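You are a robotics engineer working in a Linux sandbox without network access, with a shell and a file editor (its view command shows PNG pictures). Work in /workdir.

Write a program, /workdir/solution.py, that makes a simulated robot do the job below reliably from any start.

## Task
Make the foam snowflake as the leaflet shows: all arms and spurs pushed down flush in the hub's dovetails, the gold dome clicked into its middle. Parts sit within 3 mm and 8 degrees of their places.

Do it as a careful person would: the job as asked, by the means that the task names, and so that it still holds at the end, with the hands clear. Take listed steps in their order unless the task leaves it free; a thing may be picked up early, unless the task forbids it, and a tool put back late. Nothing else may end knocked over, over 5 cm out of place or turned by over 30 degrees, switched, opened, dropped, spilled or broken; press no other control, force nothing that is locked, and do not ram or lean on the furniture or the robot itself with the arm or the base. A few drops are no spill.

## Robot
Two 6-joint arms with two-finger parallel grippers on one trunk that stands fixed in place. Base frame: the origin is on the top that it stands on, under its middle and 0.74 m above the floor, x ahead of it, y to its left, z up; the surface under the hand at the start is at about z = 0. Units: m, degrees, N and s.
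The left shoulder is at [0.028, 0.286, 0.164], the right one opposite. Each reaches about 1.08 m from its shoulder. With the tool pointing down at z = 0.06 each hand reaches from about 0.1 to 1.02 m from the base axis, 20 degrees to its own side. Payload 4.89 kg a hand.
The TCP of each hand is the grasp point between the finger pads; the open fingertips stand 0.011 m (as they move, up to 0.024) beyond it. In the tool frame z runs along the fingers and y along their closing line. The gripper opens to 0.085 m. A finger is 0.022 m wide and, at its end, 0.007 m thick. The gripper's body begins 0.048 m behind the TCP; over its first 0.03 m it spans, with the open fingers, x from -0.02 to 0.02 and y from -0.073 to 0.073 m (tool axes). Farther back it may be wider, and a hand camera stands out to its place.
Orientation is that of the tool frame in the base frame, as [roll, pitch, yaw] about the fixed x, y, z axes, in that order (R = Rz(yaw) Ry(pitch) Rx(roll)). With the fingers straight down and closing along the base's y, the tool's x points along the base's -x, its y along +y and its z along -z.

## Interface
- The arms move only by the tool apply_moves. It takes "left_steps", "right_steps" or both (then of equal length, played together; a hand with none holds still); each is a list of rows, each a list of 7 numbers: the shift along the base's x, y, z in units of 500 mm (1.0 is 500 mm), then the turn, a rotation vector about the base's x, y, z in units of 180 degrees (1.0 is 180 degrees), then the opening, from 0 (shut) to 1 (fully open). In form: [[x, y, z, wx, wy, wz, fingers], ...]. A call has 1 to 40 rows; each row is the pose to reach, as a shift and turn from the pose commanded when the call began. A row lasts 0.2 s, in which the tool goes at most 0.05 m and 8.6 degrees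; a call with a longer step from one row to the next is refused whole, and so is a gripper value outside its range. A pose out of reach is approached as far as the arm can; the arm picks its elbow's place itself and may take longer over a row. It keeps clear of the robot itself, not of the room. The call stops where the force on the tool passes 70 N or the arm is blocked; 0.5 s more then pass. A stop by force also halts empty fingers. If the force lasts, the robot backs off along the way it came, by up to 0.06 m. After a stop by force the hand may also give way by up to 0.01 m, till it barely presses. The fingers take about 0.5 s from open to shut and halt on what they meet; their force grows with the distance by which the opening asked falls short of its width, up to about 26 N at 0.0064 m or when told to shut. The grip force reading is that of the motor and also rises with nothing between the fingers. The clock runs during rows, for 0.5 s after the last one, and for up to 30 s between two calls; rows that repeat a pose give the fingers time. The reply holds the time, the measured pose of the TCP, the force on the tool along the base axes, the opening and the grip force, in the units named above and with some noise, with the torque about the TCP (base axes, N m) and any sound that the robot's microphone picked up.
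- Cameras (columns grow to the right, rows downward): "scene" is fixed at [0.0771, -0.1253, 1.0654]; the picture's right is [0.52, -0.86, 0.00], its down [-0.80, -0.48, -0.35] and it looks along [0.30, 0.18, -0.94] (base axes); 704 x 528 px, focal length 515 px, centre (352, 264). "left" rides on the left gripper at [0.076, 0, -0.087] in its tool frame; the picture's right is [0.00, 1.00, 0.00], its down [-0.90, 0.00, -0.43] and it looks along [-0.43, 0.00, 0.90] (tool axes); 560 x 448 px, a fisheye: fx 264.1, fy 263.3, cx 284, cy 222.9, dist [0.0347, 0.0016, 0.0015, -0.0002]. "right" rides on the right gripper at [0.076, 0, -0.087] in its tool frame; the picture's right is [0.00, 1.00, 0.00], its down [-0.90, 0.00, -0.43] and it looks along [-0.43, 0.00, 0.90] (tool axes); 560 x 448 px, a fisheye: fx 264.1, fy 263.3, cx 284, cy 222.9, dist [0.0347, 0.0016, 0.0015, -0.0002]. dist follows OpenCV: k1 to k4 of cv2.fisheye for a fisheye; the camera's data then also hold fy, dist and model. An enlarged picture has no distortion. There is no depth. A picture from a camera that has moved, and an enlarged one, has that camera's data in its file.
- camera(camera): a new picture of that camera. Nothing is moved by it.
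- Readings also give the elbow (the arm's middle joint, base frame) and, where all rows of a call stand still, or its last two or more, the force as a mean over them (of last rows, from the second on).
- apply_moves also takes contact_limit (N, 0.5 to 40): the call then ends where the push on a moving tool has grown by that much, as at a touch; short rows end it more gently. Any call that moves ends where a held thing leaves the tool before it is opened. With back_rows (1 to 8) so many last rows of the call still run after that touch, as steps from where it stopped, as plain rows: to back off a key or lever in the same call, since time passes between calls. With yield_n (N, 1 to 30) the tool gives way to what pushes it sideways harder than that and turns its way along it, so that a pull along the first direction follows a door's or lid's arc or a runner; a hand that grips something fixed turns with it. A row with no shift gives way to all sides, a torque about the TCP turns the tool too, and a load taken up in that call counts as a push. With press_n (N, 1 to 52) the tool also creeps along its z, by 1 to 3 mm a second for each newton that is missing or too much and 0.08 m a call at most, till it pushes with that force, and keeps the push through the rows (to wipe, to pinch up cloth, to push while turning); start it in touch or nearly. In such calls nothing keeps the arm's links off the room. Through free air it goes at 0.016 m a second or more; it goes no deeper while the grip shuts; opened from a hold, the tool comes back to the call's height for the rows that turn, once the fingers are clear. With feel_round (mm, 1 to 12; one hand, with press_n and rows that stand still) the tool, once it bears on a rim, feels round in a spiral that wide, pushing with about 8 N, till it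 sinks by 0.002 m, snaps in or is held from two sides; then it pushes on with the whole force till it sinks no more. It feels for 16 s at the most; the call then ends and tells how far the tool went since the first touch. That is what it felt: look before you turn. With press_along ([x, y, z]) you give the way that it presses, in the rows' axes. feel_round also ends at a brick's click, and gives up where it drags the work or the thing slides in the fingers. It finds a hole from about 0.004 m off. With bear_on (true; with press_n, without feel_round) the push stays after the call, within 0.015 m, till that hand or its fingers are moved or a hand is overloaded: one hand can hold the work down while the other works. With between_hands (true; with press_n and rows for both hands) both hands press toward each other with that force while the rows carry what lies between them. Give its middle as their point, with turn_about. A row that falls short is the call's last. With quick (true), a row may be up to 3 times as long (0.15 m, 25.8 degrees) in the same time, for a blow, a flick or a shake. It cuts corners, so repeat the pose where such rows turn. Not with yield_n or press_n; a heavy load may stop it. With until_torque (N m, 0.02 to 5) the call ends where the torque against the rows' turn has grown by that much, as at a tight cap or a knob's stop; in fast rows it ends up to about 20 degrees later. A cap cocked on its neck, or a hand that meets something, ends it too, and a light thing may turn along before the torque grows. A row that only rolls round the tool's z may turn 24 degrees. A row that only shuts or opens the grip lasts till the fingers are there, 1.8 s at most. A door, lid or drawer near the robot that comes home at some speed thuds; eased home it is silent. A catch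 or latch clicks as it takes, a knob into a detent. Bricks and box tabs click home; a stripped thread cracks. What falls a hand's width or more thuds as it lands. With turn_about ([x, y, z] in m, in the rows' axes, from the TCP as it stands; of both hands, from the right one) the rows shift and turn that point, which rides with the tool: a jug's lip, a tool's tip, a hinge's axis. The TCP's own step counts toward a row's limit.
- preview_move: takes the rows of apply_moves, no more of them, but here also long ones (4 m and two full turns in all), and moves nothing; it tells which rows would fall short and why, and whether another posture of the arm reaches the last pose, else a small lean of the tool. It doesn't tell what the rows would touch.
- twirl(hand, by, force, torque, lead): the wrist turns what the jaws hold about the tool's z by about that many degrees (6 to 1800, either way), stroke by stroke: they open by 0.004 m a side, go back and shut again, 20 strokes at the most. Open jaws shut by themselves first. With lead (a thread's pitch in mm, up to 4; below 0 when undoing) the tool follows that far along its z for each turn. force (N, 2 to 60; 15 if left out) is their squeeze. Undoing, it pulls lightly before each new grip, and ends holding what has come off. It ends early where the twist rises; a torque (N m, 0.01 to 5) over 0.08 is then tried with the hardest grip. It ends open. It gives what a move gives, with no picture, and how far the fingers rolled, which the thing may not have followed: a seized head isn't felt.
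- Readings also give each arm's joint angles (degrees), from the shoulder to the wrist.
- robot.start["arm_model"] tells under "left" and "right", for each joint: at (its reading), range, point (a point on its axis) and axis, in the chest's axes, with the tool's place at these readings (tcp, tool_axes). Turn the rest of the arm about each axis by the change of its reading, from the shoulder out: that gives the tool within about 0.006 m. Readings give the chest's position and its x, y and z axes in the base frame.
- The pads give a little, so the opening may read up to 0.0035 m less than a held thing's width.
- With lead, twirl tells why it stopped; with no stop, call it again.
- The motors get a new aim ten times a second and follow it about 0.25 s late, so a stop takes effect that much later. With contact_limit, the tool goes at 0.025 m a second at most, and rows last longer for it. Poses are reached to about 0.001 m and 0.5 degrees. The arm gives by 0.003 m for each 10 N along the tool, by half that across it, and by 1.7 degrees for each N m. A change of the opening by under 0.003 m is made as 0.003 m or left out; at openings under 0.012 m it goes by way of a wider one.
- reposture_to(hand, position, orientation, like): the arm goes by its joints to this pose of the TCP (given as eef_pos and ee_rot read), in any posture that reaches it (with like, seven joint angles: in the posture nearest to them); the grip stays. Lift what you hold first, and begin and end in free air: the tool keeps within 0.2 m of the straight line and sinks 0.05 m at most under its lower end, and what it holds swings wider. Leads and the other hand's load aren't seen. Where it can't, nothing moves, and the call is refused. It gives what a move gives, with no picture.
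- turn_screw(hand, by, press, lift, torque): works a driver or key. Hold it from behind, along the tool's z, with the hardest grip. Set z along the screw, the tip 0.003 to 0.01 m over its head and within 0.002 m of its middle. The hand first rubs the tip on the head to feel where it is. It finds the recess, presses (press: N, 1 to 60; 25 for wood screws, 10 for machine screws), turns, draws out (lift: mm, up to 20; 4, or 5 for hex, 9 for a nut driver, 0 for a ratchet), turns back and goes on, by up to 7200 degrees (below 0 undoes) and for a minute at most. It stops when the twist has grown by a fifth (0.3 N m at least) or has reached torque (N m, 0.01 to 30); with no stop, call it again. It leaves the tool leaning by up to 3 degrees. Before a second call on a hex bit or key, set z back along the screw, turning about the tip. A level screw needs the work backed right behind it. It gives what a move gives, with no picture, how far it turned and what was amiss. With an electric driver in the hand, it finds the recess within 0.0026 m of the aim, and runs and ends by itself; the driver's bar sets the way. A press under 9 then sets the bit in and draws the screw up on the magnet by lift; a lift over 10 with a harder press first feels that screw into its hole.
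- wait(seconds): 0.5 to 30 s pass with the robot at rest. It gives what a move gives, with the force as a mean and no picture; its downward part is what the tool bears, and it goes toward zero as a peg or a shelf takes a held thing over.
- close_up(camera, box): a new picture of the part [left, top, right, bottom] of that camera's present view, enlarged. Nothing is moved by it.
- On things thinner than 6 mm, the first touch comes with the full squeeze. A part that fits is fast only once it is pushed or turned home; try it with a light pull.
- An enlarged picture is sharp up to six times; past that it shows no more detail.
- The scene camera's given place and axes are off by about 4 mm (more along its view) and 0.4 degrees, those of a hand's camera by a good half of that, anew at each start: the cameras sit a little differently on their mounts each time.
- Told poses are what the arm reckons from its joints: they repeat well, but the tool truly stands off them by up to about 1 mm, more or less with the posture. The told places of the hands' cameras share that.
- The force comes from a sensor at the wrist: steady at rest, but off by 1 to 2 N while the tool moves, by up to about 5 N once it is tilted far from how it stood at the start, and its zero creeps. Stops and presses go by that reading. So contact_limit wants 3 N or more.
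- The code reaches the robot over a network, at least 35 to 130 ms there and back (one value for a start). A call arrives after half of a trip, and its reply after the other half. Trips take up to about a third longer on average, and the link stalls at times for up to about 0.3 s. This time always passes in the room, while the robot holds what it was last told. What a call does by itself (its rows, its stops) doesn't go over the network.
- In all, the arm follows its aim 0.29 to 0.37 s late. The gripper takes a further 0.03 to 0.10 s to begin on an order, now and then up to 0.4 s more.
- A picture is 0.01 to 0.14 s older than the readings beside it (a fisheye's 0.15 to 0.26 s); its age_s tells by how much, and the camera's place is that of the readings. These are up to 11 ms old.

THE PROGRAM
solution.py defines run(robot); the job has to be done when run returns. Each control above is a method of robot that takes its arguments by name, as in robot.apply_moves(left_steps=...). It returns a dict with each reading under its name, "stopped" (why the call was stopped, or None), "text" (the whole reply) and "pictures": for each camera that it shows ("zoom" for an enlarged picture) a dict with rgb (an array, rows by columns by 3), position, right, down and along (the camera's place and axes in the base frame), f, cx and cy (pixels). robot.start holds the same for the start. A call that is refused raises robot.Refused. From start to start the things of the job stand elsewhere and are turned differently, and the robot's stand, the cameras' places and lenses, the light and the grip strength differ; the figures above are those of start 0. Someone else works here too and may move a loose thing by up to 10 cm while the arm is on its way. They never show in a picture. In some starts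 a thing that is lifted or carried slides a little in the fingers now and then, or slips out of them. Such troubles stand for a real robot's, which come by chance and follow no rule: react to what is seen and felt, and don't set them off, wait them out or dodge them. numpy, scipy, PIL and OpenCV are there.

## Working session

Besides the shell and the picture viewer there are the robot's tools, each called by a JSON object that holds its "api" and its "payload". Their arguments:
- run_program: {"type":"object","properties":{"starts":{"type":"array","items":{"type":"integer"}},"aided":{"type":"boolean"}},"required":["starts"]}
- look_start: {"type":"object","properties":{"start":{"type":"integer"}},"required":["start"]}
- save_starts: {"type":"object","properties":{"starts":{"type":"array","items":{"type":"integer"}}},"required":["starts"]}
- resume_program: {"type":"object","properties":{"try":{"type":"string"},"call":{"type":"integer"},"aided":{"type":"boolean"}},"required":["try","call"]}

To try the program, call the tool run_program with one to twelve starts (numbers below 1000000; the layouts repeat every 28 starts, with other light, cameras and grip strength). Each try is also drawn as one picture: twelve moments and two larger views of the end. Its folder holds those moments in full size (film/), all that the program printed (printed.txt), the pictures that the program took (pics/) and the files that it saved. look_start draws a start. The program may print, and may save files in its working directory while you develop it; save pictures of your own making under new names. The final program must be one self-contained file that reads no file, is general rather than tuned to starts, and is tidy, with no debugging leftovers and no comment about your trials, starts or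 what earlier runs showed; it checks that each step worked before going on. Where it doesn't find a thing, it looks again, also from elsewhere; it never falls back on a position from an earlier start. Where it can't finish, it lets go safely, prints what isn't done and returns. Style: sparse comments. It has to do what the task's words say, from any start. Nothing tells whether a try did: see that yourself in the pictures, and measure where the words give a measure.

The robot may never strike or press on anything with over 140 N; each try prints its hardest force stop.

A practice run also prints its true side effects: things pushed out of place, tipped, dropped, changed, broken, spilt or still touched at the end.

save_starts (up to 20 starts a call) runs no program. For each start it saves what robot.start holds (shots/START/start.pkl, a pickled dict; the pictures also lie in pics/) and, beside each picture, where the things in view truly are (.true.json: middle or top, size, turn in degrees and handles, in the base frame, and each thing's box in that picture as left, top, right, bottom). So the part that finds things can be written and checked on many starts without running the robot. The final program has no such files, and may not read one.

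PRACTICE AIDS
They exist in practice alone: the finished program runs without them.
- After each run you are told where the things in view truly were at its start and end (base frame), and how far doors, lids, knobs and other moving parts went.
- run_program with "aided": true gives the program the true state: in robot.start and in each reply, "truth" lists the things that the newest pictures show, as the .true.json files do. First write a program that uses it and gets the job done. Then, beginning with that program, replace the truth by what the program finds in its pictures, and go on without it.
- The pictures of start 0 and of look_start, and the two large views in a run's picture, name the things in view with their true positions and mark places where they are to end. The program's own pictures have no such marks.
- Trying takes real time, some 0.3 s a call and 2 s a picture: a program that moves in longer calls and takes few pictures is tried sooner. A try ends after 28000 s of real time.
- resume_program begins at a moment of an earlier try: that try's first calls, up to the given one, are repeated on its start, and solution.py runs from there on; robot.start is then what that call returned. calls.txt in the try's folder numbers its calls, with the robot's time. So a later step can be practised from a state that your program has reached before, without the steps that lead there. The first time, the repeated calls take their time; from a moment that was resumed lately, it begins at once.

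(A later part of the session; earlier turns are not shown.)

{"api": "run_program", "payload": {"starts": [30,58,77,81,83,66,72,80], "aided": true}}

```text
start 30: the program ran to its end; ended at 727 s after 510 calls; force stops 0; side effects: none; picture: runs/023_start30/film.png
truly, at the start (base frame, m): snowflake arm middle [0.195, 0.173, 0.018], turned -3.0 degrees; snowflake spur middle [0.39, 0.187, 0.022], turned -165.0 degrees; snowflake arm middle [0.207, -0.256, 0.02], turned -153.0 degrees; snowflake spur middle [0.214, 0.038, 0.021], turned -28.0 degrees; snowflake arm middle [0.297, 0.476, 0.022], turned 11.0 degrees; snowflake spur middle [0.191, 0.403, 0.008], turned -118.0 degrees; snowflake arm middle [0.194, -0.142, 0.018], turned -178.0 degrees; snowflake spur middle [0.31, -0.152, 0.022], turned -101.0 degrees; snowflake arm middle [0.332, 0.367, 0.022], turned 52.0 degrees; snowflake spur middle [0.484, 0.046, 0.022], turned 159.0 degrees; snowflake arm middle [0.486, -0.229, 0.022], turned 101.0 degrees; snowflake spur middle [0.47, -0.065, 0.022], turned -30.0 degrees; centre dome middle [0.591, -0.181, 0.028], turned 12.0 degrees; snowflake leaflet middle [0.636, 0.08, 0.145], turned -90.0 degrees; snowflake kit board middle [0.479, 0.08, 0.012], turned -90.0 degrees; snowflake hub middle [0.377, 0.08, 0.022], turned -90.0 degrees
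truly, at the end (base frame, m): snowflake arm middle [0.458, 0.033, 0.022], turned -30.0 degrees; snowflake spur middle [0.308, 0.08, 0.022], turned 180.0 degrees; snowflake arm middle [0.378, -0.013, 0.022], turned -90.0 degrees; snowflake spur middle [0.412, 0.14, 0.022], turned 60.0 degrees; snowflake arm middle [0.297, 0.034, 0.022], turned -150.0 degrees; snowflake spur middle [0.446, 0.08, 0.022], turned 0.0 degrees; snowflake arm middle [0.298, 0.126, 0.022], turned 150.0 degrees; snowflake spur middle [0.343, 0.02, 0.022], turned -120.0 degrees; snowflake arm middle [0.458, 0.127, 0.022], turned 30.0 degrees; snowflake spur middle [0.343, 0.14, 0.022], turned 120.0 degrees; snowflake arm middle [0.378, 0.172, 0.022], turned 90.0 degrees; snowflake spur middle [0.412, 0.02, 0.022], turned -60.0 degrees; centre dome middle [0.377, 0.08, 0.038], turned 42.0 degrees
Looking again: the spur slipped out of the fingers.
Looking again: the spur slipped out of the fingers.
The snowflake is complete.

start 58: the program ran to its end; ended at 747 s after 523 calls; force stops 0; side effects: none; picture: runs/023_start58/film.png
truly, at the start (base frame, m): snowflake arm middle [0.195, 0.173, 0.018], turned -3.0 degrees; snowflake spur middle [0.39, 0.187, 0.022], turned -165.0 degrees; snowflake arm middle [0.207, -0.256, 0.02], turned -153.0 degrees; snowflake spur middle [0.214, 0.038, 0.021], turned -28.0 degrees; snowflake arm middle [0.297, 0.476, 0.022], turned 11.0 degrees; snowflake spur middle [0.191, 0.403, 0.008], turned -118.0 degrees; snowflake arm middle [0.194, -0.142, 0.018], turned -178.0 degrees; snowflake spur middle [0.31, -0.152, 0.022], turned -101.0 degrees; snowflake arm middle [0.332, 0.367, 0.022], turned 52.0 degrees; snowflake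 spur middle [0.484, 0.046, 0.022], turned 159.0 degrees; snowflake arm middle [0.486, -0.229, 0.022], turned 101.0 degrees; snowflake spur middle [0.47, -0.065, 0.022], turned -30.0 degrees; centre dome middle [0.591, -0.181, 0.028], turned 12.0 degrees; snowflake leaflet middle [0.636, 0.08, 0.145], turned -90.0 degrees; snowflake kit board middle [0.479, 0.08, 0.012], turned -90.0 degrees; snowflake hub middle [0.377, 0.08, 0.022], turned -90.0 degrees
truly, at the end (base frame, m): snowflake arm middle [0.457, 0.034, 0.022], turned -30.0 degrees; snowflake spur middle [0.308, 0.08, 0.022], turned 180.0 degrees; snowflake arm middle [0.377, -0.012, 0.022], turned -89.0 degrees; snowflake spur middle [0.412, 0.14, 0.022], turned 60.0 degrees; snowflake arm middle [0.297, 0.034, 0.022], turned -150.0 degrees; snowflake spur middle [0.447, 0.08, 0.022], turned 0.0 degrees; snowflake arm middle [0.297, 0.126, 0.022], turned 150.0 degrees; snowflake spur middle [0.343, 0.021, 0.022], turned -119.0 degrees; snowflake arm middle [0.457, 0.126, 0.022], turned 30.0 degrees; snowflake spur middle [0.343, 0.14, 0.022], turned 120.0 degrees; snowflake arm middle [0.377, 0.173, 0.022], turned 90.0 degrees; snowflake spur middle [0.412, 0.02, 0.022], turned -60.0 degrees; centre dome middle [0.377, 0.08, 0.038], turned 42.0 degrees
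Looking again: the arm slipped out of the fingers.
Looking again: the arm slipped out of the fingers.
Looking again: the arm slipped out of the fingers.
The snowflake is complete.

start 77: the program ran to its end; ended at 810 s after 576 calls; force stops 0; side effects: none; picture: runs/023_start77/film.png
truly, at the start (base frame, m): snowflake arm middle [0.288, 0.323, 0.022], turned 79.0 degrees; snowflake spur middle [0.208, 0.343, 0.019], turned 28.0 degrees; snowflake arm middle [0.183, -0.087, 0.017], turned -10.0 degrees; snowflake spur middle [0.388, -0.107, 0.022], turned -161.0 degrees; snowflake arm middle [0.498, 0.287, 0.022], turned -38.0 degrees; snowflake spur middle [0.255, 0.004, 0.022], turned -73.0 degrees; snowflake arm middle [0.294, -0.319, 0.022], turned -129.0 degrees; snowflake spur middle [0.469, -0.116, 0.022], turned 115.0 degrees; snowflake arm middle [0.193, 0.226, 0.015], turned -93.0 degrees; snowflake spur middle [0.326, 0.246, 0.022], turned 176.0 degrees; snowflake arm middle [0.411, -0.251, 0.022], turned -123.0 degrees; snowflake spur middle [0.191, -0.243, 0.008], turned -113.0 degrees; centre dome middle [0.511, -0.22, 0.029], turned -90.0 degrees; snowflake leaflet middle [0.636, -0.02, 0.145], turned -90.0 degrees; snowflake kit board middle [0.479, -0.02, 0.012], turned -90.0 degrees; snowflake hub middle [0.377, -0.02, 0.022], turned -90.0 degrees
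truly, at the end (base frame, m): snowflake arm middle [0.457, 0.027, 0.022], turned 30.0 degrees; snowflake spur middle [0.412, -0.08, 0.022], turned -60.0 degrees; snowflake arm middle [0.297, 0.027, 0.022], turned 150.0 degrees; snowflake spur middle [0.308, -0.02, 0.022], turned -180.0 degrees; snowflake arm middle [0.297, -0.066, 0.022], turned -150.0 degrees; snowflake spur middle [0.343, -0.08, 0.022], turned -120.0 degrees; snowflake arm middle [0.457, -0.066, 0.022], turned -30.0 degrees; snowflake spur middle [0.342, 0.04, 0.022], turned 120.0 degrees; snowflake arm middle [0.377, 0.073, 0.022], turned 90.0 degrees; snowflake spur middle [0.412, 0.041, 0.022], turned 60.0 degrees; snowflake arm middle [0.377, -0.112, 0.022], turned -90.0 degrees; snowflake spur middle [0.446, -0.02, 0.022], turned 0.0 degrees; centre dome middle [0.377, -0.02, 0.038], turned -60.0 degrees
Looking again: the spur slipped out of the fingers.
Looking again: the spur slipped out of the fingers.
Looking again: the spur slipped out of the fingers.
Looking again: stopped in row 27 (left hand): the held thing left the tool; the commanded pose is now the measured one.
The snowflake is complete.

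start 81: the program ran to its end; ended at 906 s after 617 calls; force stops 0; side effects: none; picture: runs/023_start81/film.png
truly, at the start (base frame, m): snowflake arm middle [0.24, 0.401, 0.022], turned 91.0 degrees; snowflake spur middle [0.176, 0.407, 0.022], turned 96.0 degrees; snowflake arm middle [0.204, -0.212, 0.022], turned 3.0 degrees; snowflake spur middle [0.128, -0.062, 0.01], turned 121.0 degrees; snowflake arm middle [0.36, 0.471, 0.022], turned 74.0 degrees; snowflake spur middle [0.15, 0.251, 0.01], turned -119.0 degrees; snowflake arm middle [0.199, 0.085, 0.022], turned -169.0 degrees; snowflake spur middle [0.433, 0.128, 0.022], turned -59.0 degrees; snowflake arm middle [0.418, 0.259, 0.022], turned -15.0 degrees; snowflake spur middle [0.245, 0.253, 0.022], turned 33.0 degrees; snowflake arm middle [0.442, -0.214, 0.022], turned -151.0 degrees; snowflake spur middle [0.322, -0.183, 0.022], turned -152.0 degrees; centre dome middle [0.483, -0.124, 0.028], turned 88.0 degrees; snowflake leaflet middle [0.586, 0.13, 0.145], turned -90.0 degrees; snowflake kit board middle [0.429, 0.13, 0.012], turned -90.0 degrees; snowflake hub middle [0.327, 0.13, 0.022], turned -90.0 degrees
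truly, at the end (base frame, m): snowflake arm middle [0.247, 0.084, 0.022], turned -150.0 degrees; snowflake spur middle [0.258, 0.13, 0.022], turned 180.0 degrees; snowflake arm middle [0.327, 0.222, 0.022], turned 90.0 degrees; snowflake spur middle [0.292, 0.19, 0.022], turned 120.0 degrees; snowflake arm middle [0.407, 0.176, 0.022], turned 30.0 degrees; snowflake spur middle [0.362, 0.19, 0.022], turned 60.0 degrees; snowflake arm middle [0.247, 0.176, 0.022], turned 150.0 degrees; snowflake spur middle [0.291, 0.069, 0.022], turned -122.0 degrees; snowflake arm middle [0.407, 0.084, 0.022], turned -30.0 degrees; snowflake spur middle [0.397, 0.13, 0.022], turned 0.0 degrees; snowflake arm middle [0.327, 0.037, 0.022], turned -90.0 degrees; snowflake spur middle [0.362, 0.07, 0.022], turned -60.0 degrees; centre dome middle [0.327, 0.13, 0.038], turned 117.0 degrees
Looking again: the spur slipped out of the fingers.
Looking again: the arm fell short.
Looking again: the spur slipped out of the fingers.
Looking again: the arm is not where it was.
Looking again: the dome slipped out of the fingers.
The snowflake is complete.

start 83: the program ran to its end; ended at 1255 s after 1034 calls; force stops 0; side effects: none; picture: runs/023_start83/film.png
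truly, at the start (base frame, m): snowflake arm middle [0.308, 0.262, 0.022], turned 90.0 degrees; snowflake spur middle [0.472, 0.266, 0.022], turned -30.0 degrees; snowflake arm middle [0.323, -0.063, 0.022], turned 177.0 degrees; snowflake spur middle [0.202, -0.274, 0.011], turned -126.0 degrees; snowflake arm middle [0.367, 0.381, 0.022], turned 85.0 degrees; snowflake spur middle [0.178, 0.354, 0.01], turned 177.0 degrees; snowflake arm middle [0.351, -0.265, 0.022], turned -81.0 degrees; snowflake spur middle [0.223, 0.197, 0.022], turned -172.0 degrees; snowflake arm middle [0.452, 0.381, 0.022], turned 93.0 degrees; snowflake spur middle [0.292, 0.063, 0.022], turned -80.0 degrees; snowflake arm middle [0.181, -0.141, 0.01], turned -60.0 degrees; snowflake spur middle [0.474, -0.309, 0.022], turned -180.0 degrees; centre dome middle [0.546, -0.231, 0.028], turned 75.0 degrees; snowflake leaflet middle [0.636, 0.08, 0.145], turned -90.0 degrees; snowflake kit board middle [0.479, 0.08, 0.012], turned -90.0 degrees; snowflake hub middle [0.377, 0.08, 0.022], turned -90.0 degrees
truly, at the end (base frame, m): snowflake arm middle [0.382, 0.172, 0.022], turned 87.0 degrees; snowflake spur middle [0.338, 0.023, 0.022], turned -126.0 degrees; snowflake arm middle [0.3, 0.131, 0.022], turned 147.0 degrees; snowflake spur middle [0.346, 0.142, 0.022], turned 117.0 degrees; snowflake arm middle [0.46, 0.122, 0.022], turned 27.0 degrees; snowflake spur middle [0.416, 0.138, 0.022], turned 54.0 degrees; snowflake arm middle [0.455, 0.029, 0.022], turned -33.0 degrees; snowflake spur middle [0.447, 0.076, 0.022], turned -4.0 degrees; snowflake arm middle [0.294, 0.038, 0.022], turned -153.0 degrees; snowflake spur middle [0.408, 0.018, 0.022], turned -63.0 degrees;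 snowflake arm middle [0.372, -0.012, 0.022], turned -93.0 degrees; snowflake spur middle [0.306, 0.084, 0.022], turned 176.0 degrees; centre dome middle [0.377, 0.08, 0.038], turned 102.0 degrees
Looking again: the spur has not gone into the hub.
Looking again: stopped in row 17 (right hand): the held thing left the tool; the commanded pose is now the measured one.
Looking again: the spur slipped out of the fingers.
Looking again: the spur slipped out of the fingers.
Looking again: the arm slipped out of the fingers.
The snowflake is complete.

start 66: the program ran to its end; ended at 835 s after 622 calls; force stops 0; side effects: none; picture: runs/023_start66/film.png
truly, at the start (base frame, m): snowflake arm middle [0.215, 0.362, 0.022], turned -63.0 degrees; snowflake spur middle [0.323, 0.159, 0.022], turned 175.0 degrees; snowflake arm middle [0.15, -0.072, 0.018], turned 131.0 degrees; snowflake spur middle [0.26, -0.026, 0.022], turned -28.0 degrees; snowflake arm middle [0.326, 0.365, 0.022], turned 121.0 degrees; snowflake spur middle [0.256, 0.189, 0.022], turned 35.0 degrees; snowflake arm middle [0.19, 0.055, 0.022], turned -92.0 degrees; snowflake spur middle [0.201, -0.311, 0.022], turned -15.0 degrees; snowflake arm middle [0.455, 0.446, 0.022], turned -174.0 degrees; snowflake spur middle [0.444, -0.039, 0.022], turned 95.0 degrees; snowflake arm middle [0.27, -0.221, 0.022], turned 105.0 degrees; snowflake spur middle [0.151, -0.219, 0.017], turned -24.0 degrees; centre dome middle [0.517, -0.223, 0.028], turned -147.0 degrees; snowflake leaflet middle [0.586, 0.08, 0.145], turned -90.0 degrees; snowflake kit board middle [0.429, 0.08, 0.012], turned -90.0 degrees; snowflake hub middle [0.327, 0.08, 0.022], turned -90.0 degrees
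truly, at the end (base frame, m): snowflake arm middle [0.408, 0.034, 0.022], turned -30.0 degrees; snowflake spur middle [0.397, 0.08, 0.022], turned 0.0 degrees; snowflake arm middle [0.247, 0.126, 0.022], turned 150.0 degrees; snowflake spur middle [0.362, 0.02, 0.022], turned -60.0 degrees; snowflake arm middle [0.327, 0.172, 0.022], turned 90.0 degrees; snowflake spur middle [0.292, 0.019, 0.022], turned -120.0 degrees; snowflake arm middle [0.327, -0.013, 0.022], turned -90.0 degrees; snowflake spur middle [0.293, 0.14, 0.022], turned 120.0 degrees; snowflake arm middle [0.407, 0.126, 0.022], turned 30.0 degrees; snowflake spur middle [0.258, 0.08, 0.022], turned 180.0 degrees; snowflake arm middle [0.247, 0.034, 0.022], turned -150.0 degrees; snowflake spur middle [0.362, 0.14, 0.022], turned 60.0 degrees; centre dome middle [0.327, 0.08, 0.038], turned -117.0 degrees
Looking again: the spur slipped out of the fingers.
Looking again: the spur slipped out of the fingers.
Looking again: the spur slipped out of the fingers.
The snowflake is complete.

start 72: the program ran to its end; ended at 713 s after 512 calls; force stops 0; side effects: none; picture: runs/023_start72/film.png
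truly, at the start (base frame, m): snowflake arm middle [0.285, 0.415, 0.022], turned 90.0 degrees; snowflake spur middle [0.277, -0.05, 0.022], turned 118.0 degrees; snowflake arm middle [0.288, -0.329, 0.022], turned 163.0 degrees; snowflake spur middle [0.196, 0.075, 0.008], turned -112.0 degrees; snowflake arm middle [0.275, 0.209, 0.022], turned 28.0 degrees; snowflake spur middle [0.498, 0.264, 0.022], turned 168.0 degrees; snowflake arm middle [0.197, -0.149, 0.017], turned 54.0 degrees; snowflake spur middle [0.306, -0.124, 0.022], turned 171.0 degrees; snowflake arm middle [0.502, 0.415, 0.022], turned 68.0 degrees; snowflake spur middle [0.173, 0.3, 0.01], turned -117.0 degrees; snowflake arm middle [0.451, -0.225, 0.022], turned -15.0 degrees; snowflake spur middle [0.4, -0.073, 0.022], turned 156.0 degrees; centre dome middle [0.533, -0.309, 0.028], turned -26.0 degrees; snowflake leaflet middle [0.636, 0.03, 0.145], turned -90.0 degrees; snowflake kit board middle [0.479, 0.03, 0.012], turned -90.0 degrees; snowflake hub middle [0.377, 0.03, 0.022], turned -90.0 degrees
truly, at the end (base frame, m): snowflake arm middle [0.377, 0.122, 0.022], turned 90.0 degrees; snowflake spur middle [0.343, 0.09, 0.022], turned 120.0 degrees; snowflake arm middle [0.377, -0.062, 0.022], turned -90.0 degrees; snowflake spur middle [0.412, -0.03, 0.022], turned -60.0 degrees; snowflake arm middle [0.297, -0.016, 0.022], turned -150.0 degrees; snowflake spur middle [0.446, 0.03, 0.022], turned 0.0 degrees; snowflake arm middle [0.297, 0.076, 0.022], turned 150.0 degrees; snowflake spur middle [0.411, 0.09, 0.022], turned 60.0 degrees; snowflake arm middle [0.457, 0.076, 0.022], turned 30.0 degrees; snowflake spur middle [0.343, -0.03, 0.022], turned -120.0 degrees; snowflake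 arm middle [0.457, -0.016, 0.022], turned -30.0 degrees; snowflake spur middle [0.308, 0.03, 0.022], turned 180.0 degrees; centre dome middle [0.377, 0.03, 0.038], turned 3.0 degrees
Looking again: the spur slipped out of the fingers.
Looking again: the spur slipped out of the fingers.
Looking again: the arm slipped out of the fingers.
The snowflake is complete.

start 80: the program ran to its end; ended at 682 s after 449 calls; force stops 0; side effects: none; picture: runs/023_start80/film.png
truly, at the start (base frame, m): snowflake arm middle [0.24, 0.098, 0.022], turned 153.0 degrees; snowflake spur middle [0.178, -0.111, 0.01], turned -80.0 degrees; snowflake arm middle [0.261, -0.319, 0.022], turned -176.0 degrees; snowflake spur middle [0.27, -0.153, 0.022], turned 124.0 degrees; snowflake arm middle [0.374, 0.143, 0.022], turned -60.0 degrees; snowflake spur middle [0.171, 0.207, 0.01], turned 105.0 degrees; snowflake arm middle [0.361, -0.321, 0.022], turned -95.0 degrees; snowflake spur middle [0.403, -0.172, 0.022], turned 48.0 degrees; snowflake arm middle [0.453, 0.271, 0.022], turned -108.0 degrees; snowflake spur middle [0.292, 0.221, 0.022], turned -119.0 degrees; snowflake arm middle [0.471, -0.284, 0.022], turned 180.0 degrees; snowflake spur middle [0.499, -0.067, 0.022], turned 150.0 degrees; centre dome middle [0.511, -0.22, 0.029], turned -90.0 degrees; snowflake leaflet middle [0.636, -0.02, 0.145], turned -90.0 degrees; snowflake kit board middle [0.479, -0.02, 0.012], turned -90.0 degrees; snowflake hub middle [0.377, -0.02, 0.022], turned -90.0 degrees
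truly, at the end (base frame, m): snowflake arm middle [0.378, 0.073, 0.022], turned 89.0 degrees; snowflake spur middle [0.411, -0.079, 0.022], turned -60.0 degrees; snowflake arm middle [0.458, 0.026, 0.022], turned 30.0 degrees; snowflake spur middle [0.342, 0.04, 0.022], turned 120.0 degrees; snowflake arm middle [0.297, -0.066, 0.022], turned -150.0 degrees; snowflake spur middle [0.446, -0.02, 0.022], turned 0.0 degrees; snowflake arm middle [0.376, -0.113, 0.022], turned -90.0 degrees; snowflake spur middle [0.412, 0.04, 0.022], turned 61.0 degrees; snowflake arm middle [0.297, 0.027, 0.022], turned 150.0 degrees; snowflake spur middle [0.342, -0.081, 0.022], turned -119.0 degrees; snowflake arm middle [0.457, -0.067, 0.022], turned -30.0 degrees; snowflake spur middle [0.308, -0.02, 0.022], turned 180.0 degrees; centre dome middle [0.377, -0.02, 0.038], turned -60.0 degrees
Looking again: the spur slipped out of the fingers.
Looking again: the arm slipped out of the fingers.
The snowflake is complete.
```

```bash
cd /workdir; python dev/sum.py runs/023*
```

```text
023_start30 t 727 Fmax 8 load 0.67/0.86 hub 0.84/0.89 again 0.87/0.96
   rS10 {DROP spur} !slip rS10 rS8 lS6 lS2 rS4 lS>F * lS>F lS0 {DROP spur} !slip lS0 lA1 rA5 rA3 rA> rA> rA9 * lA> lA11 lA> lA7 rD12 * ~snap
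023_start58 t 747 Fmax 4 load 0.64/0.84 hub 0.83/0.89 again 0.13/0.95
   rS10 rS8 lS6 lS2 rS4 lS>F * lS>F lS0 lA1 lA1 {DROP arm} !slip rA5 rA5 rA3 rA> rA> {DROP arm} !slip rA9 lA> {DROP arm} ~thud !slip lA11 lA> lA7 rD12 * ~snap
023_start66 t 835 Fmax 4 load 0.70/0.87 hub 0.83/0.90 again 0.85/0.96
   rS10 rS6 lS8 {DROP spur} !slip lS8 lS> lS0 rS> * rS2 rS> {DROP spur} !slip rS> rS4 {DROP spur} !slip rS4 lA9 lA3 lA1 rA5 rA7 lA> lA> lA11 rD12 * ~snap
023_start72 t 714 Fmax 5 load 0.68/0.82 hub 0.82/0.89 again 0.12/0.95
   rS6 rS4 rS2 rS0 {DROP spur} !slip lS0 lS>F {DROP spur} !slip lS>F lS10 lS10 lS> lS8 lA7 lA1 rA5 rA5 {DROP arm} !slip rA11 rA> rA9 lA> lA3 rD12 * ~snap
023_start77 t 810 Fmax 6 load 0.67/0.85 hub 0.81/0.89 again 0.25/0.97
   rS4 lS8 {DROP spur} !slip rS8 lS6 rS2 rS>F {DROP spur} !slip lS> * lS0 lS0 {DROP spur} !slip rS>F rS>F rS0 rS0 lS>F lS10 * {bottomed 2.8} * lA7 lA1 * rA5 rA9 rA11 lA> * !natslip lA3 rD12 * ~snap
023_start80 t 682 Fmax 4 load 0.62/0.86 hub 0.83/0.89 again 0.00/0.94
   rS6 rS6 rS2 {DROP spur} !slip lS8 rS4 rS10 lS> lS0 lA7 lA9 {DROP arm} !slip rA5 rA9 lA11 rA3 rA> rA1 rD12 * ~snap
023_start81 t 906 Fmax 4 load 0.62/0.86 hub 0.82/0.88 again 0.02/0.96
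   lS8 lS8 {DROP spur} !slip lS0 rS4 lS10 lA> lS> lS2 lS> lS> 
   !!line 353: the arm fell short
   lS> lS6 {DROP spur} !slip lS6 lA11 lA1 rA5 rA9 lA>F 
   !!line 690: the arm is not where it was
   rA> rA3 lA> lA7 rD12 {DROP dome} !slip * ~snap
023_start83 t 1255 Fmax 8 load 0.64/0.87 hub 0.76/0.89 again 0.73/0.95
   lS10 lS6 * 
   !!line 163: the spur has not gone into the hub
   * rS0 lS8 lS6 lS> lS2 * {bottomed 2.8} rS>F * !natslip rS>F rS4 {DROP spur} !slip rS>F * rS>F {DROP spur} !slip * rS4 rA5 rA9 {DROP arm} !slip * rA9 rA11 lA3 * lA1 lA7 * rD12 * ~snap * * * * * * * * * * * * * *
```

```bash
cd /workdir; wc -l src/*.py; cat dev/build.py; ls runs | tail -30; cat dev/sum.py
```

```text
  275 src/a_geom.py
  228 src/b_view.py
  201 src/c_hand.py
  105 src/d_world.py
  234 src/e_plan.py
  552 src/f_job.py
 1595 total
import sys,glob,re
final='final' in sys.argv
extra=[a for a in sys.argv[1:] if a.endswith('.py')]
src=''.join(open(f).read() for f in sorted(glob.glob('/workdir/src/*.py')))
if final:
    src=''.join(l for l in src.splitlines(True) if not l.rstrip().endswith('#D'))
else:
    src+='\n'+open('/workdir/dev/dbg.py').read()+''.join('\n'+open(f).read() for f in extra)
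open('/workdir/solution.py','w').write(src)
compile(src,'solution.py','exec'); print(len(src.splitlines()),'lines')
019_start32
019_start33
019_start34
019_start35
019_start36
019_start39
019_start40
019_start41
019_start43
019_start45
019_start47
019_start48
020_start32
021_start32
022_start51
022_start52
022_start54
022_start56
022_start57
022_start59
022_start60
022_start61
023_start30
023_start58
023_start66
023_start72
023_start77
023_start80
023_start81
023_start83
import sys,re,glob
import numpy as np
def nums(s): return [float(x) for x in re.findall(r'-?\d+\.?\d*(?:e-?\d+)?',s)]
for d in sys.argv[1:]:
    L=open(d+'/log.txt').read().splitlines()
    q={k:[] for k in('load','hub','again','identify')}; ev=[]; fmax=0; seats=[]
    for i,l in enumerate(L):
        w=l.split()
        if len(w)<2: continue
        if w[1] in('load','hub','again') and 'found' not in l: q[w[1]].append(float(w[-1]))
        if w[1]=='PLAN': ev.append(('%s%s%s'%(w[2][0],w[3][0].upper(),re.search(r'slot (\w+)',l).group(1).replace('None','>')+('F' if not ' roll 0 ' in l else ''))))
        if w[1]=="SETBACK": ev.append("!slip" if "slipped" in l else "!natslip" if "left the tool" in l else "\n   !!line %d: %s\n  "%(i+1," ".join(w[2:])[:60]))
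        if w[1]=='preview': ev.append('(pv)')
        if w[1]=='note': ev.append('{%s}'%' '.join(w[2:]))
        if w[1]=='survey' and not l.endswith('missing []'): ev.append('<missing %s>'%l.split('missing')[1])
        if w[1]=='mv':
            F=nums(re.search(r'F \[(.*?)\]',l).group(1)); fmax=max(fmax,np.linalg.norm(F))
            if 'stopped' in l: ev.append('*')
            if 'heard' in l: ev.append('~'+l.split('heard:')[1].strip())
    print(d.split('/')[-1],'t',L[-1].split()[0],'Fmax %.0f'%fmax,' '.join('%s %.2f/%.2f'%(k,min(v),np.median(v)) for k,v in q.items() if v)); print('  ',' '.join(ev))
```

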